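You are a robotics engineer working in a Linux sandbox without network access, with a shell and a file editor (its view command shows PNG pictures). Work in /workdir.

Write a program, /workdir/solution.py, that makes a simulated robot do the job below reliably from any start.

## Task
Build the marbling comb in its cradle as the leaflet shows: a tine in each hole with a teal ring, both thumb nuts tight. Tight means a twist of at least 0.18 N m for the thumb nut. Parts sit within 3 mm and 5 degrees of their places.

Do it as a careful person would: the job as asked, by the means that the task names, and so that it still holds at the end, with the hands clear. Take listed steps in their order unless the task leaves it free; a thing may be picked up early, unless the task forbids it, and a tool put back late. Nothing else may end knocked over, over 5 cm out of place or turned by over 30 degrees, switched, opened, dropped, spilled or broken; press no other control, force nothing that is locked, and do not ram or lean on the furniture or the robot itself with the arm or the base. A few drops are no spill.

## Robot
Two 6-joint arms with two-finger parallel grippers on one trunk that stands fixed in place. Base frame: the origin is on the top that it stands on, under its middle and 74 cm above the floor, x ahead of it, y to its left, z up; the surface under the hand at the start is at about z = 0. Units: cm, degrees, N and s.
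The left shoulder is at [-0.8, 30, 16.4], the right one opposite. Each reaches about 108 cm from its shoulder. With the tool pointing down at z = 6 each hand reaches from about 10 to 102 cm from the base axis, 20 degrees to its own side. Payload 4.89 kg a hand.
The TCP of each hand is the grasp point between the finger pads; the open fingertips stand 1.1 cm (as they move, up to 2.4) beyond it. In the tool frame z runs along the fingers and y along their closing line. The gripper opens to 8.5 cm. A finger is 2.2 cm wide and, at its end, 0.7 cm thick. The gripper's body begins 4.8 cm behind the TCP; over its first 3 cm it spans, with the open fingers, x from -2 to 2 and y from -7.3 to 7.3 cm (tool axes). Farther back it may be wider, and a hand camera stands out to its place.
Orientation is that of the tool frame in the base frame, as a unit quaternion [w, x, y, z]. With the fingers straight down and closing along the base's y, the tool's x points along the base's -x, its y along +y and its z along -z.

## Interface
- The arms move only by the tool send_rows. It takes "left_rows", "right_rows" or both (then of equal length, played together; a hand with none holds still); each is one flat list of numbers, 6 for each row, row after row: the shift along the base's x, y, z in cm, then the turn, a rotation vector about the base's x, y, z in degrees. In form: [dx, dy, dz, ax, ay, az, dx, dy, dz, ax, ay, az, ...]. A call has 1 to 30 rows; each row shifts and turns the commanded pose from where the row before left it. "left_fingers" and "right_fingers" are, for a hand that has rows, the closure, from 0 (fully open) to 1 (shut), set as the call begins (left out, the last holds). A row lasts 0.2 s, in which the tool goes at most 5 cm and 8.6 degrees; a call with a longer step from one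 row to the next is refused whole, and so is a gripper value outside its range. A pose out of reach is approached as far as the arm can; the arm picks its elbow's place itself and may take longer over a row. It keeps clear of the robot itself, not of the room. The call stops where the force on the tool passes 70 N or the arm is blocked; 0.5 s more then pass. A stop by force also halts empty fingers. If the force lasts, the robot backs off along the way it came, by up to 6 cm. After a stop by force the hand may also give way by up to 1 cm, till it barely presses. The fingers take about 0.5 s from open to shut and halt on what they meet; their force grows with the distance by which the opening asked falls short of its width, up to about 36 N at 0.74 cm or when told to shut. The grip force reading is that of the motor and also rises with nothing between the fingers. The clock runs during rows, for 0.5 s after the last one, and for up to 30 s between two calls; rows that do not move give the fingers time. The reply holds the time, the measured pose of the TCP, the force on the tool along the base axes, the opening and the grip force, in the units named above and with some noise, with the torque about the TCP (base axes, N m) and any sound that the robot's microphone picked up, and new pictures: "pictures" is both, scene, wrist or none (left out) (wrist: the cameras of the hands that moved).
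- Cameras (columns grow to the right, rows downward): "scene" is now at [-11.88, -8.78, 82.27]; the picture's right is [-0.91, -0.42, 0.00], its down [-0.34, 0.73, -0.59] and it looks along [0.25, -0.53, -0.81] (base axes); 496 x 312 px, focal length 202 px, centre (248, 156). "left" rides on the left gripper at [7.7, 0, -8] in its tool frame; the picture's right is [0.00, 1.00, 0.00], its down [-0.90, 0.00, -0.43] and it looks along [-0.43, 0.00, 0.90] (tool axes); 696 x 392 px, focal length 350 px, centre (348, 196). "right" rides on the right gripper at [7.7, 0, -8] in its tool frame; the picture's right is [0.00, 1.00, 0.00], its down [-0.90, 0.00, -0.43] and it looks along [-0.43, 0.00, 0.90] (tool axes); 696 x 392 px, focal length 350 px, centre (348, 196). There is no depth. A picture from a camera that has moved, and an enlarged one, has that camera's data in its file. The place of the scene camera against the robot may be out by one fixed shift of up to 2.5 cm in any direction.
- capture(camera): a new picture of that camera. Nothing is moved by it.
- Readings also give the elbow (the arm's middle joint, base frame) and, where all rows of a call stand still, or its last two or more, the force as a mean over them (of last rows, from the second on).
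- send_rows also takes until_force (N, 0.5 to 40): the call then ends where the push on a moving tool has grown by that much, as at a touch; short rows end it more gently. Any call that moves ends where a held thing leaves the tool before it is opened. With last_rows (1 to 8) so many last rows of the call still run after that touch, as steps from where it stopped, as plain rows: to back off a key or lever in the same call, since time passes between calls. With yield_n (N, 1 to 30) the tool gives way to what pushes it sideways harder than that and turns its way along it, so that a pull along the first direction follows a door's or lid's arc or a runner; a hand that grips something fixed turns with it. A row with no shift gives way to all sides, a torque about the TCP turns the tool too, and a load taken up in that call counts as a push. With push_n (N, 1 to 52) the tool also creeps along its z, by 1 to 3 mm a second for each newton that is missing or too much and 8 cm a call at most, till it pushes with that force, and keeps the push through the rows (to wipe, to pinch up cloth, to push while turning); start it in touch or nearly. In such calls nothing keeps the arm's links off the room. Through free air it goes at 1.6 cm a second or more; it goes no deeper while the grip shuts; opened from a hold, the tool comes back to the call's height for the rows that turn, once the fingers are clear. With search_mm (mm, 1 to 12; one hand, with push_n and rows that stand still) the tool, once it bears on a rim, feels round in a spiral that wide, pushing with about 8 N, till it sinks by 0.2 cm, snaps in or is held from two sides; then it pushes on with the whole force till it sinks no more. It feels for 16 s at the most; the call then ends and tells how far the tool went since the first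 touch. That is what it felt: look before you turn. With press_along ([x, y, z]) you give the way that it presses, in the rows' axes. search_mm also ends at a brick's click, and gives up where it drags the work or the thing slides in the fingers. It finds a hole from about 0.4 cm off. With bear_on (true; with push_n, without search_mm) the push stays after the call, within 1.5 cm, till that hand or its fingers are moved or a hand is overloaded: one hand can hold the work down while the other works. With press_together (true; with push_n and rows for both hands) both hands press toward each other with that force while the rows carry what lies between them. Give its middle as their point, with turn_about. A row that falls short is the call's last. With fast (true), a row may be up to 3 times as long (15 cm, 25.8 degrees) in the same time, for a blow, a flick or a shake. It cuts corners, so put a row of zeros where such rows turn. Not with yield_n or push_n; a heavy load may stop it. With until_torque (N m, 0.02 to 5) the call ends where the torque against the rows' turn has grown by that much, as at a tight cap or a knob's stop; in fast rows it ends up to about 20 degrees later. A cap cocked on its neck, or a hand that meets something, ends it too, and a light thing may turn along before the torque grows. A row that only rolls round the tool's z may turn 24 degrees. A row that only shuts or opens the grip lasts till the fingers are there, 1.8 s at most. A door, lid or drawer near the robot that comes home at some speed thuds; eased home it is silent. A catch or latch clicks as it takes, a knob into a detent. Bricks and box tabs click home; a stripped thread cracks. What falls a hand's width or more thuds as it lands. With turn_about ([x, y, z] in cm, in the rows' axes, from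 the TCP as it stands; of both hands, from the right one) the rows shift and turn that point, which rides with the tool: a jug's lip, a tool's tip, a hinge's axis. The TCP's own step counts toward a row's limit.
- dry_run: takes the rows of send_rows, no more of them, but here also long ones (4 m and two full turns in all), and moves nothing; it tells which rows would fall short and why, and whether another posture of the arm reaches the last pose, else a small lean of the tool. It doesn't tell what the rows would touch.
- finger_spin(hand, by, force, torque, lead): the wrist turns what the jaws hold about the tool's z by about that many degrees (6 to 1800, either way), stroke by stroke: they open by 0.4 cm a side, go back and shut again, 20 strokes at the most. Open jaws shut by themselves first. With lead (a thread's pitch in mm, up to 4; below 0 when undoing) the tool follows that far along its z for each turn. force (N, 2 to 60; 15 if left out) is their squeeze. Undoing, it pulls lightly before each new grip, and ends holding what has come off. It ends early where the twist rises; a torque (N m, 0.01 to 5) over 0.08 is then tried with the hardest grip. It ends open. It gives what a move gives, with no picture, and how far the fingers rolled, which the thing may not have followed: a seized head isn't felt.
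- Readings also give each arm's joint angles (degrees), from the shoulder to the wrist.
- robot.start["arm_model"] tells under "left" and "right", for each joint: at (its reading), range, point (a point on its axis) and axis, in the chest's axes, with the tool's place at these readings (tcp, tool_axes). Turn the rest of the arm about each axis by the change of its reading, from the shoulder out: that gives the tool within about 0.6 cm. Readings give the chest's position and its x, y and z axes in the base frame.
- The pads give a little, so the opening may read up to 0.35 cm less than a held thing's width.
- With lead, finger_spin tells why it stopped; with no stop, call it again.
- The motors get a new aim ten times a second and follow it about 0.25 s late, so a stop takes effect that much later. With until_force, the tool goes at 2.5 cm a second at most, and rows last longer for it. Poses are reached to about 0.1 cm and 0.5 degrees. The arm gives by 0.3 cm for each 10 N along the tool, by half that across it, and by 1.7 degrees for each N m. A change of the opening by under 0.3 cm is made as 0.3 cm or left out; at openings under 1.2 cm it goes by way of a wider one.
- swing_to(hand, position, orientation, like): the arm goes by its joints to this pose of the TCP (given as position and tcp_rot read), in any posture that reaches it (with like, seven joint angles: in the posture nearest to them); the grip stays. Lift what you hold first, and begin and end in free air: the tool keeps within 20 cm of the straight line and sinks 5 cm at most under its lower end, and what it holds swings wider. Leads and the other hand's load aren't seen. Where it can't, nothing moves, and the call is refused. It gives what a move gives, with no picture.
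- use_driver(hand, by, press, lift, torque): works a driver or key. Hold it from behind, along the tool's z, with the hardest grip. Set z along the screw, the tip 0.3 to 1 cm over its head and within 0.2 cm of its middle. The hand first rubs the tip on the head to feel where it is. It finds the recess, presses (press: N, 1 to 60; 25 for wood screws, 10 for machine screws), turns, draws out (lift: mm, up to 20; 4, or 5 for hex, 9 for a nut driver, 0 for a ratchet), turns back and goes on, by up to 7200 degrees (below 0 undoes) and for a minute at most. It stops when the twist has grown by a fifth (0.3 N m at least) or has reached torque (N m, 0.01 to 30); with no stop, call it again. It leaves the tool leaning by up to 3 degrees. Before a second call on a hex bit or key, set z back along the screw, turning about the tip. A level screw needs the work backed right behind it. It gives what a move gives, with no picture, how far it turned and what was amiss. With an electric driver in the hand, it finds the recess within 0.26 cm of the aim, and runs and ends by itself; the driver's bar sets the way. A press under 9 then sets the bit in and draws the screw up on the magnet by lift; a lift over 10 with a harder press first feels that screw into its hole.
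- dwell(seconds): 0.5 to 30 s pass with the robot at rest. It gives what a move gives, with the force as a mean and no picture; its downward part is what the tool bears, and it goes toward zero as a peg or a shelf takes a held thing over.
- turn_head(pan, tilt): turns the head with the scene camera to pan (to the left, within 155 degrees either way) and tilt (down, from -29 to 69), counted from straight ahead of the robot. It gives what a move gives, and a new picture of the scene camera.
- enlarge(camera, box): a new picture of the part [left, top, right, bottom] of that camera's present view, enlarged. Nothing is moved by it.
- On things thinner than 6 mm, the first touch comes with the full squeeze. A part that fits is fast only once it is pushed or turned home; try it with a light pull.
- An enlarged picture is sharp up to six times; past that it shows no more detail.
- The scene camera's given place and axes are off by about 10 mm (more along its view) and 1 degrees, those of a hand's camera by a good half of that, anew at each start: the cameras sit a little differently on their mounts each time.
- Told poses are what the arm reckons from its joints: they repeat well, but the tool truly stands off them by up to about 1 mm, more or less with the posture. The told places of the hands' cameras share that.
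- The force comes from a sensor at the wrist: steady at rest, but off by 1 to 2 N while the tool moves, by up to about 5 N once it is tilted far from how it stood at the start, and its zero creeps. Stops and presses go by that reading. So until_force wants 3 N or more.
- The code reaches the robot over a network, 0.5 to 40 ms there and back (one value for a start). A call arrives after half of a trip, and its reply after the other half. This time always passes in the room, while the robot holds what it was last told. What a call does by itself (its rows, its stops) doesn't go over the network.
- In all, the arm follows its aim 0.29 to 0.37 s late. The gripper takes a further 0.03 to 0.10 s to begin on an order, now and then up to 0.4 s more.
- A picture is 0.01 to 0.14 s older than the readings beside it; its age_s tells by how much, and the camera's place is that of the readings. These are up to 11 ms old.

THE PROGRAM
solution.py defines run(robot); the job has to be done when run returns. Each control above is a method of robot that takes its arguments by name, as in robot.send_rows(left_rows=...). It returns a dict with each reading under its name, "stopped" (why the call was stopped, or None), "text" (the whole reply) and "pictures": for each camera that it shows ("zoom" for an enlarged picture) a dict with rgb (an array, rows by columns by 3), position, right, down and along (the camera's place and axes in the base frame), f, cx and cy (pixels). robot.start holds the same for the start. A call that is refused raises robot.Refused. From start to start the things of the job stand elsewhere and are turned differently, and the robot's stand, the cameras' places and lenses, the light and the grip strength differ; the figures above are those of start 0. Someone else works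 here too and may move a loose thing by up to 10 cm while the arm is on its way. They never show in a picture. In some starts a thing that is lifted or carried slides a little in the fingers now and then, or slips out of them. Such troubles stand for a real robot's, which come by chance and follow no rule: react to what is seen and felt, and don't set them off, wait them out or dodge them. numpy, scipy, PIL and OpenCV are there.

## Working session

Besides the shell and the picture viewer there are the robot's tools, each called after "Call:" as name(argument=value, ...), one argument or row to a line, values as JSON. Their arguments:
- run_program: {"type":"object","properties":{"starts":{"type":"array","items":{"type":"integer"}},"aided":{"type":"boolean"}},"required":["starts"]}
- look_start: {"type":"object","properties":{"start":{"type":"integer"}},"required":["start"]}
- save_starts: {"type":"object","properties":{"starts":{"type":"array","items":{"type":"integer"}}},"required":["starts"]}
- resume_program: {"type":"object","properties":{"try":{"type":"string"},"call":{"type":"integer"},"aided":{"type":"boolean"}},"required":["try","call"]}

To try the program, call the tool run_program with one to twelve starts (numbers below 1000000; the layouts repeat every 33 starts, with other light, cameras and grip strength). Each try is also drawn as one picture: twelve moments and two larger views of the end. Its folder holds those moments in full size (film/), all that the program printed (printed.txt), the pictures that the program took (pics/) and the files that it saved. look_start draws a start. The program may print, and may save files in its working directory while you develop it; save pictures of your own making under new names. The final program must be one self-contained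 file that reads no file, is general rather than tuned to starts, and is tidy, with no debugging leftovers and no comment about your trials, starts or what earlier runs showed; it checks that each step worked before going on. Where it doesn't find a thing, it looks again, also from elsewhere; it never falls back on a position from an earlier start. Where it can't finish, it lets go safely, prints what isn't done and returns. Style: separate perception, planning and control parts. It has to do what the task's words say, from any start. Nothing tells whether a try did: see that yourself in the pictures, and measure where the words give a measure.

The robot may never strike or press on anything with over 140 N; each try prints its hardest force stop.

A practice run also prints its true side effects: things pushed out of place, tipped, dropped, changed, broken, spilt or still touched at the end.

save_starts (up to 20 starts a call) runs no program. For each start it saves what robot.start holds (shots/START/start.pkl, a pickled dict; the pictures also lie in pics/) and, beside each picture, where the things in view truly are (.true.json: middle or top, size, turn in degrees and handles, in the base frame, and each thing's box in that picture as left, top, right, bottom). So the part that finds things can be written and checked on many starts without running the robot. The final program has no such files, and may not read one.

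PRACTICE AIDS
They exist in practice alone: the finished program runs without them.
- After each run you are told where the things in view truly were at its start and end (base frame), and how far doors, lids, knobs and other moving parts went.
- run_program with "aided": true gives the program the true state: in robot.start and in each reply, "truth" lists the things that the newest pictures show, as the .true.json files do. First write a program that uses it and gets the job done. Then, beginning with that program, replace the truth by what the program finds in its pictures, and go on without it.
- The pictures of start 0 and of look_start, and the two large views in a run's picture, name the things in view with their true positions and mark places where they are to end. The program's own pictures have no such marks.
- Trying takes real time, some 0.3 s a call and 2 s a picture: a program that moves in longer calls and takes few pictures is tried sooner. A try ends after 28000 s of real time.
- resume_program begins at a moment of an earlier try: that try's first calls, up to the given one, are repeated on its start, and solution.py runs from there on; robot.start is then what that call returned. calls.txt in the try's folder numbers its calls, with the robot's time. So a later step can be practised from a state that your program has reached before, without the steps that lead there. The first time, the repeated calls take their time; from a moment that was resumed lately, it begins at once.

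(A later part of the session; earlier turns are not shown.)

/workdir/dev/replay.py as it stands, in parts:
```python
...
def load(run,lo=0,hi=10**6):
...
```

```bash
cd /workdir/runs; for r in 031_* 032_* 033_* 034_* 035_*; do [ -f $r/trace.txt ] && { echo "== $r"; grep -h "^##" $r/trace.txt | grep -v "refit\|held\|base \|tine?\|lowered\|carry\|mount\|seated" | tr -s ' ' | cut -c1-190 | tail -22; }; done | head -230
```

```text
== 035_start33
## no way True [120. -15. 100. 85. 90. 0.]
## Trying again, as the handle bar is not where it was.
## lies [ 0.12 -0.09 -0. -0. 0. 3. ]
## put not confirmed False left hand would fall short: row 24 (row 24: the arm would meet the other arm; short by 1.4 cm and 0.0 degrees; another posture of the arm reaches the last pose)
## put not confirmed False left hand would fall short: row 24 (row 24: the arm would meet the other arm; short by 1.4 cm and 0.0 degrees; another posture of the arm reaches the last pose)
## put not confirmed False left hand would fall short: row 24 (row 24: the arm would meet the other arm; short by 1.1 cm and 0.0 degrees; another posture of the arm reaches the last pose)
## put not confirmed False left hand would fall short: row 24 (row 24: the arm would meet the other arm; short by 1.1 cm and 0.0 degrees; another posture of the arm reaches the last pose)
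## lies [-0.02 0.09 0. -0. -0. -0.18]
## Trying again, as the thumb nut is not where it was.
## Not done: start the nuts, tighten the nuts.
## END 566.0 cpu 69
== 035_start42
## Trying again, as the part slipped from the right hand.
## A step failed, as the thumb nut was not found again.
## Trying again, as the thumb nut was not found again.
## Trying again, as the thumb nut was not found again.
## Trying again, as the thumb nut was not found again.
## Trying again, as the thumb nut was not found again.
## Trying again, as the tine does not go into its place.
## Trying again, as the tine does not go into its place.
## Trying again, as the tine does not go into its place.
## Trying again, as the tine does not go into its place.
## Trying again, as the tine does not go into its place.
## Trying again, as the tine does not go into its place.
## Trying again, as the tine does not go into its place.
## Trying again, as the tine does not go into its place.
## Trying again, as the tine does not go into its place.
## Trying again, as the tine does not go into its place.
## Trying again, as the tine does not go into its place.
## Trying again, as the tine does not go into its place.
## Not done: set the tines, lay the handle bar, start the nuts, tighten the nuts.
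## END 1025.5 cpu 93
== 035_start49
## no way True [ -16. -15. 149. 133. 89. -121.]
## lies False
## lies [-0.06 0.5 0. 0. -0. 0.19]
## lies [ 0.44 0.03 -0. 0. 0. 6. ]
## lies [-0.19 -0.22 0. -0. -0. 3. ]
## lies [-0.25 -0.06 -0. -0. -0. 3. ]
## Not done: fetch the far parts, seat the spine, set the tines, lay the handle bar, start the nuts, tighten the nuts.
## END 231.3 cpu 33
== 035_start60
## Trying again, as the part slipped from the left hand.
## A step failed, as the tine was not found again.
## Trying again, as the fingers missed the tine.
## Trying again, as the fingers missed the tine.
## Trying again, as the fingers missed the tine.
## Trying again, as the fingers missed the tine.
## Trying again, as the fingers missed the tine.
## Trying again, as the fingers missed the tine.
## Trying again, as the fingers missed the tine.
## Trying again, as the fingers missed the tine.
## A step failed, as the tine could not be put in its place.
## Trying again, as the fingers missed the tine.
## Trying again, as the fingers missed the tine.
## Trying again, as the fingers missed the tine.
## Trying again, as the fingers missed the tine.
## Trying again, as the tine holder is not where it was.
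## Trying again, as the fingers missed the tine.
## Trying again, as the fingers missed the tine.
## Trying again, as the fingers missed the tine.
## A step failed, as the tine could not be put in its place.
## Not done: set the tines, lay the handle bar, start the nuts, tighten the nuts.
## END 598.5 cpu 66
```

```bash
cd /workdir; cat dev/exp_nuts.py dev/exp_tw.py; for r in 026 027 028 031 032 033 034; do echo "== $r"; cat runs/${r}_*/printed.txt | cut -c1-260 | head -40; done
```

```text
def run(robot):
    np.set_printoptions(suppress=True, linewidth=220, precision=2)
    import builtins
    globals()['print'] = lambda *a: None
    say = builtins.print
    job = Job(robot); body, world = job.body, job.world
    cradle = Thing(CRADLE, flat(*CRADLE_AT)); spine = Thing(SPINE, spine_seat(cradle).local, cradle); bar = Thing(BAR, bar_seat(spine).local, spine)
    seats = nut_seats(spine)
    nuts = [Thing(NUT, shift(x, 0, RUN_DOWN), spine) for x in STUDS]
    world.things = [cradle, spine, bar] + nuts + [Thing(LEAFLET, flat(*LEAFLET_AT))]
    job.planner.choose_rests()
    class No: shown = 0; pose = np.eye(4)
    globals()['fit'] = lambda *a, **k: No
    def truth(side):
        r = body.call("capture", camera=side)
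        return ' '.join(f"{t['name'][-3:]}{t['centre']}y{t['yaw']:.0f}t{t['tilt']}" for t in r.get("truth", []) if t['name'] in ('thumb nut', 'comb handle bar')).replace(', ', ',')
    for which, legs in PLAN:
        with job.tightener.at(seats[which]) as crank:
            say('nut', which, crank.side, crank.arc, crank.centre, truth(crank.side))
            for step, count in legs:
                if step == 'grip':
                    crank.let_go(); crank.turn_to(count); body.settle(crank.side, crank.tool(count)); say('idle', round(crank.twist(3), 2))
                    body.set_fingers(crank.side, 0); crank.shut = True
                    continue
                out = []
                for _ in range(count):
                    a = crank.angle
                    body.follow(crank.side, crank.tool(a + step * np.array([0.5, 1.0])), start=crank.tool(a)); crank.angle = a + step
                    out.append((crank.twist(), body.opening(crank.side)))
                    if step > 0 and len(out) > 3 and min(o[0] for o in out[-2:]) > LIMIT: break
                out = np.array(out)
                say('to', crank.angle, ' '.join(f'{x * 100:.0f}' for x in out[:, 0]), '| o', out[:, 1].min(), out[:, 1].max(), truth(crank.side))

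def run(robot):
    np.set_printoptions(suppress=True, linewidth=220, precision=2)
    body = Body(robot)
    side, centre, legs = SIDE, np.array(CENTRE), LEGS
    start = body.pose(side)
    def tool(a, z):
        return shift(*centre, z) @ turn(z=-a) @ shift(*-centre, 0) @ start
    def tw():
        f, t = body.wrench(side)
        lever = (origin(body.pose(side)) - vec(*centre, 0)) / 100
        return t[2] + np.cross(lever, f)[2]
    def truth():
        r = body.call("capture", camera=side)
        return ' '.join(f"{t['name'][-3:]}{t['centre']}y{t['yaw']:.0f}t{t['tilt']}" for t in r.get("truth", []) if t['name'] in ('thumb nut', 'comb handle bar')).replace(', ', ',')
    a = z = 0.0
    print(truth())
    for step, count in legs:
        if step == 'grip':
            body.set_fingers(side, 3.8); idle = tw()
            body.follow(side, [tool(b, z) for b in a + (count - a) * eased(abs(count - a) / 8)], start=tool(a, z)); a = count
            body.settle(side, tool(a, z)); print('idle', round(idle, 2), round(tw(), 2)); body.set_fingers(side, 0)
            continue
        out = []
        for _ in range(count):
            dz = -PITCH * step / 360
            body.follow(side, [tool(a + step / 2, z + dz / 2), tool(a + step, z + dz)], start=tool(a, z)); a += step; z += dz
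            out.append((tw(), body.opening(side), body.wrench(side)[0][2]))
        out = np.array(out)
        print('to', a, ' '.join(f'{x * 100:.0f}' for x in out[:, 0]), '| o', out[:, 1].min(), out[:, 1].max(), 'Fz', out[-1, 2], truth())
    body.set_fingers(side, 3.8); print('open', tw())
== 026
[0.03 0.03 0.03 0.03 0.04 0.03] [0.03 0.05 0.05 0.07 0.06 0.06]

left_elbow: [12.6, 21.91, 53.3]
right_position: [-24.63, -15.76, 36.64]
right_tcp_rot: [-0.001, 0.867, -0.498, -0.001]
right_ft_force: [-0.1, 0.5, -2.2]
right_mean force: [-0.05, 0.3, -2.13]
right_ft_torque: [-0.05, -0.01, 0.0]
right_opening: 3.8
right_grip_force: 0.1
right_joint angles: [120.0, -15.1, 0.0, 100.1, 85.1, 90.0, -0.2]
right_elbow: [10.88, -51.91, 57.38]
chest position: [-0.0, -0.0, 16.41]
chest axes: [[1.0, 0.0, 0.0], [0.0, 1.0, 0.0], [0.0, 0.0, 1.0]]
head pan, tilt: [-36.6, 59.8]
0 0.0 [0.06 0.06 0.07] 2.56 [ 0.   0.1 -0.1] 
2 1.9 [0.09 0.09 0.08] 2.56 [-0.4  1.   0. ] 
4 3.8 [0.1  0.1  0.08] 2.56 [ 0.1  0.4 -0.3] 
6 6.3 [0.1  0.09 0.1 ] 2.56 [-0.2 -0.4  0.1] 
8 8.1 [0.14 0.13 0.12] 2.56 [-2.3 -2.2  0. ] 
10 9.8 [0.13 0.11 0.11] 2.56 [-1.5 -2.8  0.3] 
12 11.8 [0.13 0.11 0.1 ] 2.56 [-1.4 -3.  -0.4] 
14 14.3 [0.14 0.15 0.13] 2.56 [-1.2 -3.6 -0.2] 
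16 15.8 [0.17 0.14 0.13] 2.56 [-2.3 -6.  -0.3] 
18 18.3 [0.17 0.14 0.14] 2.6 [-1.5 -7.7  0.3] 
20 19.8 [0.15 0.15 0.14] 2.6 [-3.5 -5.5  1.7] 
22 22.2 [0.18 0.16 0.16] 2.6 [-4.6 -8.8  0.4] 
24 23.9 [0.18 0.16 0.15] 2.6 [-4.9 -8.9  0.6] 
26 25.7 [0.16 0.16 0.15] 2.6 [-4.4 -9.7 -0.1] 
28 28.2 [0.16 0.17 0.17] 2.6 [ -6.7 -10.5   0.8] 
30 30.2 [0.18 0.17 0.17] 2.6 [ -7.  -10.6  -0.6] 
32 31.9 [0.17 0.16 0.13] 2.6 [ -5.3 -11.6   0.5] 
34 33.8 [0.16 0.15 0.14] 2.6 [-5.9 -6.6  1.2] 
36 36.4 [0.09 0.09 0.07] 2.6 [-5.5 -6.4  1.7] 
38 37.9 [0.14 0.13 0.12] 2.56 [-7.2 -4.5  2.5] 
40 39.9 [0.09 0.09 0.08] 2.56 [-6.6 -6.5  2.7] 
42 42.3 [0.02 0.01 0.  ] 2.56 [-7.  -7.7  4.1] 
44 44.0 [0.04 0.05 0.04] 2.52 [-8.2 -5.5  5.1] 
46 46.2 [-0.03 -0.02 -0.04] 2.48 [-7.5 -5.6  6.5] 
48 47.9 [-0.04 -0.03 -0.01] 2.48 [-8.4 -5.4  5. ] 
== 027
[0.16 0.19 0.18 0.19 0.17 0.16] [0.21 0.19 0.2  0.18 0.23 0.22]
2]
left_elbow: [-5.1, 41.31, 57.4]
right_position: [21.1, -45.01, 10.95]
right_tcp_rot: [0.243, 0.749, 0.496, -0.366]
right_ft_force: [-0.8, 0.9, 0.9]
right_mean force: [-0.65, 0.86, 1.14]
right_ft_torque: [-0.04, -0.19, 0.2]
right_opening: 2.56
right_grip_force: 39.0
right_joint angles: [3.0, -21.2, 0.0, 151.5, 101.0, 135.3, 128.3]
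right_elbow: [-9.42, -42.11, 55.98]
chest position: [-0.0, -0.0, 16.41]
chest axes: [[1.0, 0.0, 0.0], [0.0, 1.0, 0.0], [0.0, 0.0, 1.0]]
head pan, tilt: [-36.6, 59.8]
0 0.1 [0.19 0.17 0.22] 2.56 [-0.9  0.5  1.5] 
3 2.8 [0.26 0.25 0.26] 2.56 [-0.2  1.4 -0.2] 
6 5.9 [0.31 0.25 0.29] 2.52 [-1.6  1.3  1.2] 
9 9.4 [0.28 0.3  0.26] 2.44 [-1.8  0.6  4.1] 
12 11.7 [0.34 0.32 0.31] 2.44 [-0.2  3.4  2.9] 
15 15.1 [0.33 0.3  0.34] 2.41 [-1.6 -0.3  3.9] 
18 17.9 [0.16 0.16 0.14] 2.41 [ 1.2 -0.6 -0.2] 
21 21.1 [0.22 0.21 0.15] 2.41 [-0.6 -0.4  0. ] 
24 24.0 [0.29 0.29 0.26] 2.41 [-0.3  0.7 -0.1] 
27 26.4 [0.5  0.46 0.44] 2.41 [-0.9 -0.5  0.4] 
30 29.8 [0.66 0.61 0.64] 2.44 [-2.4  1.7  0.9] 
33 33.1 [0.65 0.68 0.63] 2.48 [-0.8  4.   0.8] 
36 36.0 [0.58 0.58 0.55] 2.52 [-0.2  5.7 -0.4] 
39 39.1 [0.53 0.54 0.54] 2.52 [1.3 7.5 0.3] 
42 42.3 [0.51 0.49 0.51] 2.56 [ 2.7 10.3  0.4] 
45 45.2 [0.31 0.27 0.29] 2.56 [ 4.4 10.2  5.4] 
48 48.5 [ 0.08  0.07 -0.  ] 2.41 [ 8.2 11.4 12. ] 
51 50.9 [0.09 0.05 0.07] 2.37 [11.8 14.4 21.2] 
54 53.7 [0.19 0.12 0.15] 2.31 [17.3 17.4 28.1] 
open [-0.14 -0.17 -0.12 -0.14 -0.16 -0.17]
== 028
free [ 0.02  0.02  0.03  0.01  0.01  0.01  0.02 -0.01  0.03  0.01  0.01]
free [ 0.04  0.    0.02 -0.01  0.02  0.02 -0.01  0.    0.    0.02  0.  ]
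(-30.0, 9.1)
0.11/2.56/3N/(-31.0, 9.1) 0.24/2.56/6N 0.21/2.6/7N/(-39.0, 9.1) 0.22/2.6/7N 0.15/2.56/7N/(-40.0, 9.1) 0.03/2.52/3N -0.09/2.44/4N/(-40.0, 9.1) 0.30/2.41/1N 0.15/2.41/1N/(-48.0, 9.1) 0.45/2.41/0N 0.47/2.44/2N/(-58.0, 9.2)
open 0.0 (-58.0, 9.1)
-0.01/2.56/1N/(-58.0, 9.1) -0.07/2.48/1N 0.18/2.41/1N/(-58.0, 9.2) 0.40/2.44/1N 0.41/2.48/1N/(-63.0, 9.1) 0.20/2.56/2N 0.34/2.56/3N/(-65.0, 9.1) 0.25/2.6/2N 0.16/2.6/1N/(-66.0, 9.1) 0.06/2.52/0N -0.07/2.48/1N/(-66.0, 9.1)
open 0.01 (-66.0, 9.1)
== 031
{'name': 'comb handle bar', 'centre': [20.4, -35.9, 9.0], 'yaw': 90.0, 'tilt': 0, 'foot_top_z': [7.2, 10.9]}
{'name': 'thumb nut', 'centre': [20.4, -25.5, 9.1], 'yaw': -147.0, 'tilt': 1, 'foot_top_z': [8.4, 9.8]}
{'name': 'thumb nut', 'centre': [20.4, -46.3, 9.2], 'yaw': 2.0, 'tilt': 1, 'foot_top_z': [8.5, 9.9]}
{'name': 'walnut bow tie', 'centre': [28.5, 14.5, 0.7], 'yaw': 3.0, 'tilt': 0, 'foot_top_z': [0.0, 1.4]}
{'name': 'walnut bow tie', 'centre': [34.0, 14.5, 0.7], 'yaw': 8.0, 'tilt': 0, 'foot_top_z': [0.0, 1.4]}
[{'name': 'comb spine', 'centre': [20.4, -35.9, 7.2], 'size': [24.0, 4.0, 4.8], 'yaw': 90.0, 'tilt': 1, 'foot_top_z': [4.8, 9.7]}, {'name': 'comb tine', 'centre': [21.4, -43.4, 4.3], 'size': [1.2, 1.2, 5.8], 'yaw': -17.0, 'tilt': 1, 'foot_top_z': [1.4, 7.3]}, 
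to 54.0 tw 0.31 0.36 0.40 0.41 0.44 0.37 0.36 0.42 0.28 0.40 0.32 0.28 0.39 0.26 0.29 0.26 0.18 0.14 | open 2.44 2.6 Fz 0.2
{'name': 'comb handle bar', 'centre': [20.5, -35.9, 9.0], 'yaw': 90.0, 'tilt': 1, 'foot_top_z': [7.1, 10.9]}
{'name': 'thumb nut', 'centre': [20.5, -25.5, 9.1], 'yaw': -171.0, 'tilt': 0, 'foot_top_z': [8.4, 9.8]}
{'name': 'thumb nut', 'centre': [20.5, -46.4, 9.2], 'yaw': 4.0, 'tilt': 0, 'foot_top_z': [8.5, 9.9]}
{'name': 'walnut bow tie', 'centre': [28.5, 14.5, 0.7], 'yaw': 3.0, 'tilt': 0, 'foot_top_z': [0.0, 1.4]}
{'name': 'walnut bow tie', 'centre': [34.0, 14.5, 0.7], 'yaw': 8.0, 'tilt': 0, 'foot_top_z': [0.0, 1.4]}
to 108.0 tw 0.08 -0.09 -0.10 0.17 0.41 0.38 0.53 0.50 0.48 0.46 0.46 0.46 0.41 0.35 0.37 0.32 0.32 0.24 | open 2.4 2.6 Fz 0.0
{'name': 'comb handle bar', 'centre': [20.3, -35.9, 9.1], 'yaw': 90.0, 'tilt': 2, 'foot_top_z': [7.2, 11.0]}
{'name': 'thumb nut', 'centre': [20.3, -25.5, 9.2], 'yaw': 176.0, 'tilt': 2, 'foot_top_z': [8.4, 9.9]}
{'name': 'thumb nut', 'centre': [20.3, -46.3, 9.3], 'yaw': 4.0, 'tilt': 2, 'foot_top_z': [8.5, 10.0]}
{'name': 'walnut bow tie', 'centre': [28.5, 14.5, 0.7], 'yaw': 3.0, 'tilt': 0, 'foot_top_z': [0.0, 1.4]}
{'name': 'walnut bow tie', 'centre': [34.0, 14.5, 0.7], 'yaw': 8.0, 'tilt': 0, 'foot_top_z': [0.0, 1.4]}
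to 54.0 tw -0.31 -0.26 -0.26 -0.27 -0.21 -0.17 -0.18 -0.20 -0.10 -0.06 -0.01 -0.26 -0.38 -0.41 -0.32 -0.37 -0.33 -0.35 | open 2.4 2.6 Fz -0.2
{'name': 'comb handle bar', 'centre': [20.5, -35.9, 9.0], 'yaw': 91.0, 'tilt': 1, 'foot_top_z': [7.1, 10.9]}
{'name': 'thumb nut', 'centre': [20.5, -25.6, 9.1], 'yaw': -163.0, 'tilt': 0, 'foot_top_z': [8.4, 9.8]}
{'name': 'thumb nut', 'centre': [20.5, -46.4, 9.2], 'yaw': 5.0, 'tilt': 0, 'foot_top_z': [8.5, 9.9]}
{'name': 'walnut bow tie', 'centre': [28.5, 14.5, 0.7], 'yaw': 3.0, 'tilt': 0, 'foot_top_z': [0.0, 1.4]}
{'name': 'walnut bow tie', 'centre': [34.0, 14.5, 0.7], 'yaw': 8.0, 'tilt': 0, 'foot_top_z': [0.0, 1.4]}
to 0.0 tw -0.29 -0.32 -0.35 -0.29 -0.27 -0.27 -0.25 -0.38 -0.26 -0.22 -0.21 -0.21 -0.22 -0.18 -0.17 -0.15 -0.13 -0.13 | open 2.44 2.44 Fz 0.6
{'name': 'comb handle bar', 'centre': [20.5, -35.9, 9.0], 'yaw': 90.0, 'tilt': 0, 'foot_top_z': [7.2, 10.9]}
{'name': 'thumb nut', 'centre': [20.4, -25.6, 9.1], 'yaw': -108.0, 'tilt': 0, 'foot_top_z': [8.4, 9.8]}
{'name': 'thumb nut', 'centre': [20.5, -46.4, 9.2], 'yaw': 5.0, 'tilt': 0, 'foot_top_z': [8.5, 9.9]}
{'name': 'walnut bow tie', 'centre': [28.5, 14.5, 0.7], 'yaw': 3.0, 'tilt': 0, 'foot_top_z': [0.0, 1.4]}
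{'name': 'walnut bow tie', 'centre': [34.0, 14.5, 0.7], 'yaw': 8.0, 'tilt': 0, 'foot_top_z': [0.0, 1.4]}
open -0.04063
== 032
{'name': 'thumb nut', 'centre': [20.5, -25.6, 9.1], 'yaw': -172.0, 'tilt': 0, 'foot_top_z': [8.4, 9.8]}
{'name': 'thumb nut', 'centre': [20.4, -46.4, 9.1], 'yaw': 96.0, 'tilt': 1, 'foot_top_z': [8.4, 9.8]}
to 12.0 tw 0.20 0.26 0.23 0.19 0.17 0.04 | open 2.44 2.52 Fz 6.2
{'name': 'thumb nut', 'centre': [20.4, -25.6, 9.1], 'yaw': -172.0, 'tilt': 1, 'foot_top_z': [8.4, 9.9]}
{'name': 'thumb nut', 'centre': [20.4, -46.4, 9.1], 'yaw': 96.0, 'tilt': 1, 'foot_top_z': [8.4, 9.9]}
to -12.0 tw -0.28 -0.20 -0.34 -0.28 -0.28 -0.26 -0.31 -0.35 -0.26 -0.29 -0.19 -0.14 | open 2.44 2.48 Fz 6.3
{'name': 'thumb nut', 'centre': [20.3, -25.7, 9.2], 'yaw': -172.0, 'tilt': 2, 'foot_top_z': [8.4, 9.9]}
{'name': 'thumb nut', 'centre': [20.3, -46.5, 9.2], 'yaw': 114.0, 'tilt': 2, 'foot_top_z': [8.4, 9.9]}
to -40.0 tw -0.15 -0.17 -0.20 -0.20 -0.07 -0.04 -0.05 -0.07 0.02 -0.01 0.02 0.11 0.09 0.06 | open 2.44 2.44 Fz 3.1
{'name': 'thumb nut', 'centre': [20.4, -25.7, 9.5], 'yaw': -172.0, 'tilt': 1, 'foot_top_z': [8.7, 10.2]}
{'name': 'thumb nut', 'centre': [20.4, -46.5, 9.2], 'yaw': 141.0, 'tilt': 2, 'foot_top_z': [8.4, 9.9]}
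to -12.0 tw 0.11 0.06 0.01 0.02 0.02 -0.08 0.00 -0.04 -0.11 -0.12 -0.08 -0.07 -0.08 -0.08 | open 2.44 2.44 Fz 4.9
{'name': 'thumb nut', 'centre': [20.3, -25.7, 9.2], 'yaw': -172.0, 'tilt': 2, 'foot_top_z': [8.4, 9.9]}
{'name': 'thumb nut', 'centre': [20.3, -46.5, 9.2], 'yaw': 113.0, 'tilt': 2, 'foot_top_z': [8.4, 10.0]}
to 12.0 tw -0.01 -0.08 -0.18 -0.12 -0.16 -0.13 -0.05 -0.15 0.03 -0.34 -0.23 -0.19 | open 2.04 2.44 Fz 17.9
{'name': 'thumb nut', 'centre': [20.1, -25.7, 9.3], 'yaw': -171.0, 'tilt': 5, 'foot_top_z': [8.4, 10.1]}
{'name': 'thumb nut', 'centre': [20.1, -46.5, 9.3], 'yaw': 99.0, 'tilt': 6, 'foot_top_z': [8.4, 10.1]}
open -0.27409
== 033
bar[13.8,20.2,9.0]y45t0 nut[21.2,27.5,9.1]y31t0 nut[6.4,12.9,9.2]y-115t0
to 90.0 13 3 6 10 5 8 13 7 9 9 15 21 14 16 17 | o 2.4 2.4 Fz 0.3 bar[13.7,20.2,9.0]y45t1 nut[21.2,27.5,9.1]y32t0 nut[6.4,12.9,9.2]y158t0
to 180.0 19 6 17 14 18 16 24 17 24 20 23 20 15 21 26 | o 2.4 2.4 Fz 1.0 bar[13.7,20.2,9.0]y45t1 nut[21.1,27.5,9.1]y32t0 nut[6.4,12.8,9.1]y69t0
idle -0.01 -0.05
to 48 23 14 14 17 8 12 8 33 24 25 22 27 | o 2.43 2.43 Fz 0.6 bar[13.7,20.2,9.0]y45t1 nut[21.2,27.5,9.1]y33t1 nut[6.4,12.9,9.1]y22t1
to 96 25 30 14 34 32 32 31 29 19 15 29 24 | o 2.43 2.43 Fz 0.6 bar[13.7,20.2,9.0]y45t1 nut[21.2,27.5,9.1]y33t0 nut[6.5,12.8,9.1]y-25t0
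to 144 28 32 39 30 34 44 42 37 29 18 19 7 | o 2.43 2.61 Fz 0.7 bar[13.7,20.2,9.0]y45t1 nut[21.2,27.5,9.1]y33t1 nut[6.5,12.8,9.1]y-45t0
to 192 -4 -14 12 39 50 46 38 21 23 11 6 -2 | o 2.4 2.61 Fz 0.7 bar[13.7,20.2,9.0]y45t1 nut[21.2,27.5,9.1]y33t1 nut[6.4,12.8,9.1]y-45t0
to 144 -17 -20 -15 -17 -22 -24 -8 -21 -22 -7 -13 -10 | o 2.52 2.61 Fz 1.8 bar[13.7,20.2,9.0]y45t1 nut[21.1,27.6,9.1]y33t0 nut[6.5,12.8,9.1]y-10t0
to 96 -3 -1 -2 1 3 6 -18 -25 -12 -20 -22 -22 | o 2.4 2.61 Fz 0.3 bar[13.7,20.2,9.0]y45t1 nut[21.1,27.6,9.1]y33t0 nut[6.5,12.8,9.1]y14t0
to 48 -18 -24 -18 -20 -21 -23 -23 -16 -23 -15 -14 -28 | o 2.43 2.43 Fz -0.4 bar[13.7,20.2,9.0]y45t1 nut[21.1,27.6,9.1]y33t1 nut[6.5,12.8,9.1]y62t0
open -0.018960000000000005
== 034
nut 0 left 210.0 [ 6.43 12.85] bar[13.9,20.1,9.0]y45t0 nut[21.2,27.5,9.1]y14t0 nut[6.5,12.8,9.2]y-127t0
idle -0.05
to 180.0 -2 -1 -1 -3 -2 -2 1 -3 2 -1 2 -0 3 2 3 3 3 3 4 3 3 -0 4 3 | o 2.55 2.55 bar[13.8,20.1,9.0]y45t0 nut[21.1,27.4,9.1]y14t0 nut[6.4,12.8,9.1]y54t0
idle -0.06
to 90 -4 -3 -1 -1 -2 -2 -2 -1 -2 -2 -0 -1 -1 -2 -2 0 -1 1 | o 2.55 2.55 bar[13.8,20.1,9.0]y45t0 nut[21.2,27.5,9.1]y13t0 nut[6.4,12.8,9.1]y-35t0
nut 1 right 210.0 [21.13 27.55] bar[13.8,20.1,9.0]y45t0 nut[21.2,27.5,9.1]y13t0 nut[6.4,12.8,9.1]y-35t0
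idle -0.06
to 135.0 -4 -3 -3 -1 0 2 2 2 1 1 2 3 3 3 3 4 5 2 | o 2.55 2.55 bar[13.8,20.1,9.0]y45t0 nut[21.2,27.5,9.1]y-121t0 nut[6.4,12.9,9.1]y-35t0
idle -0.06
to 80 -4 -3 -3 -2 -0 -0 -1 2 5 7 11 7 1 -13 12 14 22 20 29 23 | o 2.4 2.55 bar[13.8,20.1,9.0]y45t0 nut[21.2,27.5,9.1]y176t0 nut[6.4,12.8,9.1]y-41t0
to 112 22 23 27 27 35 35 37 42 | o 2.4 2.43 bar[13.8,20.1,9.0]y45t0 nut[21.2,27.5,9.1]y146t0 nut[6.4,12.8,9.1]y-41t0
to 88 -9 -28 -27 -30 -23 -23 -24 -21 | o 2.4 2.4 bar[13.8,20.0,9.0]y45t0 nut[21.1,27.4,9.1]y165t0 nut[6.4,12.7,9.1]y-40t0
to 121 24 26 27 28 36 31 37 36 33 39 44 | o 2.4 2.43 bar[13.8,20.1,9.0]y45t0 nut[21.1,27.5,9.1]y139t0 nut[6.4,12.8,9.1]y-41t0
nut 0 left 210.0 [ 6.43 12.85] bar[13.8,20.1,9.0]y45t0 nut[21.1,27.5,9.1]y139t0 nut[6.4,12.8,9.1]y-41t0
idle -0.03
to 60 9 4 -0 -7 -16 4 7 9 12 13 11 13 14 12 17 11 13 16 10 15 | o 2.4 2.55 bar[13.7,20.2,9.0]y45t1 nut[21.1,27.5,9.1]y139t1 nut[6.3,12.9,9.1]y-81t1
to 120 18 18 24 18 24 23 18 18 20 20 22 20 22 25 21 25 23 28 26 30 | o 2.4 2.43 bar[13.8,20.2,9.0]y45t0 nut[21.2,27.5,9.1]y139t0 nut[6.5,12.8,9.1]y-140t0
to 96 -19 -23 -25 -28 -24 -25 -23 -18 | o 2.4 2.4 bar[13.8,20.2,9.0]y45t0 nut[21.1,27.6,9.1]y139t0 nut[6.5,12.8,9.1]y-120t0
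to 132 19 24 18 21 26 26 30 24 27 26 28 30 | o 2.4 2.43 bar[13.8,20.2,9.0]y45t0 nut[21.2,27.5,9.1]y139t0 nut[6.4,12.9,9.1]y-152t0
nut 1 right 210.0 [21.13 27.55] bar[13.8,20.2,9.0]y45t0 nut[21.2,27.5,9.1]y139t0 nut[6.4,12.9,9.1]y-152t0
idle -0.06
to 33 25 21 14 7 3 -6 -15 -1 27 43 51 | o 2.4 2.61 bar[13.7,20.2,9.0]y45t1 nut[21.1,27.5,9.1]y137t1 nut[6.4,12.9,9.1]y-152t1
to -12 -4 -28 -42 -46 -49 -47 -47 -54 -47 -41 -39 -35 -33 -31 -27 | o 2.4 2.61 bar[13.8,20.2,9.0]y45t1 nut[21.1,27.6,9.1]y152t1 nut[6.5,12.8,9.1]y-151t1
```

```bash
cd /workdir/dev; python3 - <<'E'
import pickle
for r in ('452','424'):
    s=pickle.load(open(f'/workdir/runs/056_start{r}/snaps.pkl','rb'))
    print(r,[(k,round(v['state']['time'])) for k,v in s.items() if k[1]!='carry'])
E
cat rec.py; grep -n "screw" -B3 -A14 /workdir/runs/056_start452/trace.txt | sed -n 1,48p | cut -c1-210
```

```text
452 [((245, 'find'), 332), ((361, 'screw'), 464), ((434, 'screw'), 681), ((583, 'screw'), 1001), ((680, 'screw'), 1139), ((697, 'screw'), 1172), ((759, 'screw'), 1260), ((776, 'screw'), 1293), ((837, 'screw'), 1380), ((912, 'end'), 1486)]
424 [((456, 'find'), 603), ((522, 'screw'), 679), ((591, 'screw'), 886), ((840, 'screw'), 1300), ((945, 'screw'), 1442), ((960, 'screw'), 1467), ((1018, 'screw'), 1544), ((1033, 'screw'), 1569), ((1091, 'screw'), 1646), ((1154, 'end'), 1728)]
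import pickle, numpy as np
class Rec:
    """wraps the robot, keeps the readings of each picture"""
    def __init__(s,robot): s._r=robot; s.start=robot.start; s.Refused=robot.Refused; s.log=[]; s.n=0; s.out=open('trace.txt','w',buffering=1); s.state={k:v for k,v in robot.start.items() if k not in('pictures','arm_model')}; s.first=dict(s.state)
    def __getattr__(s,name):
        f=getattr(s._r,name)
        def g(**k):
            s.n+=1; r=f(**k); s.state.update({a:b for a,b in r.items() if a!='pictures'}); st=s.state
            if name in('capture','enlarge'): s.log.append((name,k['camera'],dict(s.state)))
            line=f"{s.n} {st['time']:.1f} {name}"
            for side in('left','right'):
                if side+'_rows' in k and name=='send_rows':
                    R=np.reshape(k[side+'_rows'],(-1,6))
                    line+=f" {side[0]} n{len(R)} d{R.sum(0).round(2).tolist()} {({a:round(b,2) for a,b in k.items() if 'rows' not in a}) or ''} p{st[side+'_position']} F{st[side+'_ft_force']} T{st[side+'_ft_torque']} o{st[side+'_opening']} g{st[side+'_grip_force']} {('TOUCH' if 'as much as was asked' in (r['stopped'] or '') else (r['stopped'] or ''))}"
            snd=[l for l in r['text'].split('\n') if 'sound' in l.lower() or 'heard' in l.lower()]
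            s.out.write(line.replace(', ',' ')+(' '+' '.join(snd)[:80] if snd else '')+'\n')
            return r
        return g
    def save(s): pickle.dump((s.first,s.log),open('states.pkl','wb'))
525-364 469.2 send_rows r n1 d[0.0 0.0 0.0 0.0 0.0 0.0] {'right_fingers': 0.55} p[43.96 -28.6 36.62] F[0.2 0.3 0.3] T[-0.02 0.04 0.02] o3.84 g0.1 
526-365 469.2 dry_run
527-366 473.9 send_rows r n20 d[-23.43 54.09 -16.01 7.22 -9.05 74.6]  p[20.5 25.48 20.6] F[0.0 -0.1 0.2] T[0.05 0.0 0.01] o3.84 g0.1 
528:## 474 screw right 180.0 2.0
529-367 473.9 capture
530-368 473.9 enlarge
531-##    nut 1.0 [ 0.02 -0.02  0.09  0.04 -0.01 -0.  ]
532-369 478.4 send_rows r n9 d[0.54 1.8 -8.79 0.07 0.21 0.06] {'until_force': 8} p[21.06 27.28 11.87] F[-0.1 -0.1 0.5] T[0.02 0.02 0.01] o3.84 g0.1 
533-370 481.6 send_rows r n13 d[0.27 0.15 0.0 0.0 -0.0 90.0]  p[21.32 27.43 11.84] F[-0.7 -0.1 0.3] T[0.05 -0.1 -0.01] o3.84 g0.1 
534-371 482.6 send_rows r n1 d[0.0 0.0 0.0 0.0 0.0 0.0] {'right_fingers': 1.0} p[21.31 27.46 11.86] F[-1.0 0.3 0.4] T[0.01 -0.14 0.0] o2.39 g32.0 
535-372 489.3 send_rows r n30 d[-0.41 -0.04 -0.04 -0.0 -0.0 -138.64]  p[20.91 27.4 11.84] F[0.8 -0.7 0.4] T[0.01 0.12 0.04] o2.39 g31.8 
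536-373 491.9 send_rows r n10 d[-0.02 0.15 -0.01 0.0 0.0 -41.36]  p[20.87 27.56 11.8] F[1.0 0.7 0.3] T[-0.04 0.14 0.01] o2.39 g31.5 
537-374 492.9 send_rows r n1 d[0.0 0.0 0.0 0.0 0.0 0.0] {'right_fingers': 0.55} p[20.87 27.56 11.8] F[0.6 0.5 0.3] T[-0.05 0.08 -0.01] o3.84 g0.0 
538-375 498.6 send_rows r n25 d[0.42 -0.11 0.0 -0.0 -0.0 180.0]  p[21.29 27.49 11.86] F[-0.4 -0.1 0.3] T[0.04 -0.08 0.0] o3.84 g0.0 
539-376 499.6 send_rows r n1 d[0.0 0.0 0.0 0.0 0.0 0.0] {'right_fingers': 1.0} p[21.28 27.49 11.87] F[-0.8 0.2 0.8] T[0.01 -0.09 0.0] o2.39 g31.8 
540-377 506.2 send_rows r n30 d[-0.41 -0.04 -0.04 -0.0 -0.0 -138.64]  p[20.84 27.48 11.84] F[2.1 0.2 0.1] T[-0.01 0.1 0.05] o2.39 g32.3 
541-378 508.8 send_rows r n10 d[-0.02 0.15 -0.01 0.0 0.0 -41.36]  p[20.84 27.59 11.83] F[0.9 0.7 0.4] T[-0.07 0.13 0.02] o2.39 g31.7 
542-379 509.9 send_rows r n1 d[0.0 0.0 0.0 0.0 0.0 0.0] {'right_fingers': 0.55} p[20.84 27.59 11.83] F[0.7 0.5 0.4] T[-0.07 0.12 0.01] o3.84 g0.0 
--
599-436 687.4 send_rows r n20 d[23.51 -54.13 16.52 -7.06 9.27 -74.99]  p[44.05 -28.62 36.63] F[0.6 0.5 0.0] T[-0.07 0.12 -0.01] o3.84 g0.1 
600-437 687.4 dry_run
601-438 690.7 send_rows l n13 d[36.73 -9.65 -16.13 -10.02 4.03 45.1]  p[6.35 14.88 20.57] F[0.6 0.4 -0.8] T[-0.05 0.08 -0.02] o3.84 g0.1 
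602:## 691 screw left 180.0 2.0
603-439 690.7 capture
604-440 690.7 enlarge
605-##    nut 1.0 [-0.01  0.15  0.05 -0.04 -0.02  0.  ]
606-441 695.1 send_rows l n9 d[0.02 -1.72 -8.76 0.18 0.02 0.16] {'until_force': 8} p[6.38 13.12 11.85] F[0.4 1.3 -0.5] T[-0.17 0.06 -0.02] o3.84 g0.0 
607-442 698.4 send_rows l n13 d[-0.22 -0.22 0.0 0.0 0.0 90.0]  p[6.15 12.9 11.86] F[0.5 2.2 -0.8] T[-0.3 0.04 -0.07] o3.84 g0.1 
608-443 699.4 send_rows l n1 d[0.0 0.0 0.0 0.0 0.0 0.0] {'left_fingers': 1.0} p[6.16 12.88 11.88] F[0.0 0.4 0.4] T[-0.28 0.03 -0.05] o2.55 g31.7 
609-444 706.0 send_rows l n30 d[0.38 0.14 -0.04 -0.0 0.0 -138.64]  p[6.61 13.01 11.82] F[1.1 -0.1 -0.2] T[0.02 0.11 0.0] o2.55 g32.0 
610-445 708.6 send_rows l n10 d[0.05 -0.14 -0.01 -0.0 0.0 -41.36]  p[6.63 12.87 11.82] F[1.1 -0.1 -0.2] T[0.0 0.06 0.04] o2.55 g31.9 
611-446 709.7 send_rows l n1 d[0.0 0.0 0.0 0.0 0.0 0.0] {'left_fingers': 0.55} p[6.63 12.87 11.82] F[0.4 0.3 0.1] T[-0.02 0.03 0.02] o3.75 g0.0 
612-447 715.3 send_rows l n25 d[-0.44 0.0 0.0 0.0 -0.0 180.0]  p[6.18 12.87 11.8] F[-0.1 1.4 -0.3] T[-0.18 -0.04 -0.06] o3.75 g0.1 
613-448 716.3 send_rows l n1 d[0.0 0.0 0.0 0.0 0.0 0.0] {'left_fingers': 1.0} p[6.17 12.85 11.82] F[0.2 0.5 0.1] T[-0.26 0.03 -0.07] o2.55 g31.8 
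614-449 722.9 send_rows l n30 d[0.38 0.14 -0.04 -0.0 0.0 -138.64]  p[6.58 13.0 11.74] F[0.0 0.2 -0.1] T[0.0 0.0 0.01] o2.55 g31.7 
615-450 725.6 send_rows l n10 d[0.05 -0.14 -0.01 -0.0 0.0 -41.36]  p[6.67 12.89 11.8] F[1.8 -0.1 -0.7] T[0.02 0.18 0.03] o2.55 g31.7 
616-451 726.6 send_rows l n1 d[0.0 0.0 0.0 0.0 0.0 0.0] {'left_fingers': 0.55} p[6.67 12.89 11.8] F[1.0 -0.2 -0.9] T[0.06 0.15 0.0] o3.75 g0.1 
--
758-585 1004.5 send_rows l n13 d[-36.82 9.53 16.68 9.87 -3.94 -45.28]  p[-30.43 24.63 36.68] F[0.5 0.2 -0.4] T[-0.01 0.04 -0.01] o3.84 g0.0 
759-586 1004.5 dry_run
760-587 1009.2 send_rows r n20 d[-23.53 54.1 -16.58 7.01 -9.06 75.17]  p[20.52 25.52 20.06] F[0.3 -0.2 -0.1] T[0.08 0.04 0.0] o3.84 g0.1 
761:## 1009 screw right 180.0 2.0
762-588 1009.2 capture
763-589 1009.2 enlarge
764-##    nut 0.98 [ 0.02 -0.05  0.1   0.06 -0.01  0.  ]
765-590 1013.6 send_rows r n9 d[0.52 1.73 -8.81 0.39 0.17 0.07] {'until_force': 8} p[21.05 27.21 11.24] F[0.2 -0.4 0.0] T[0.08 0.01 0.0] o3.84 g0.0 
766-591 1016.8 send_rows r n13 d[0.27 0.15 0.0 0.0 -0.0 90.0]  p[21.29 27.38 11.27] F[-0.4 -0.1 -0.1] T[0.04 -0.04 -0.01] o3.84 g0.1 
767-592 1018.0 send_rows r n3 d[-0.01 -0.03 0.0 0.0 0.0 -7.5]  p[21.29 27.35 11.24] F[-0.6 0.0 -0.2] T[0.05 -0.06 -0.03] o3.84 g0.1 
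```

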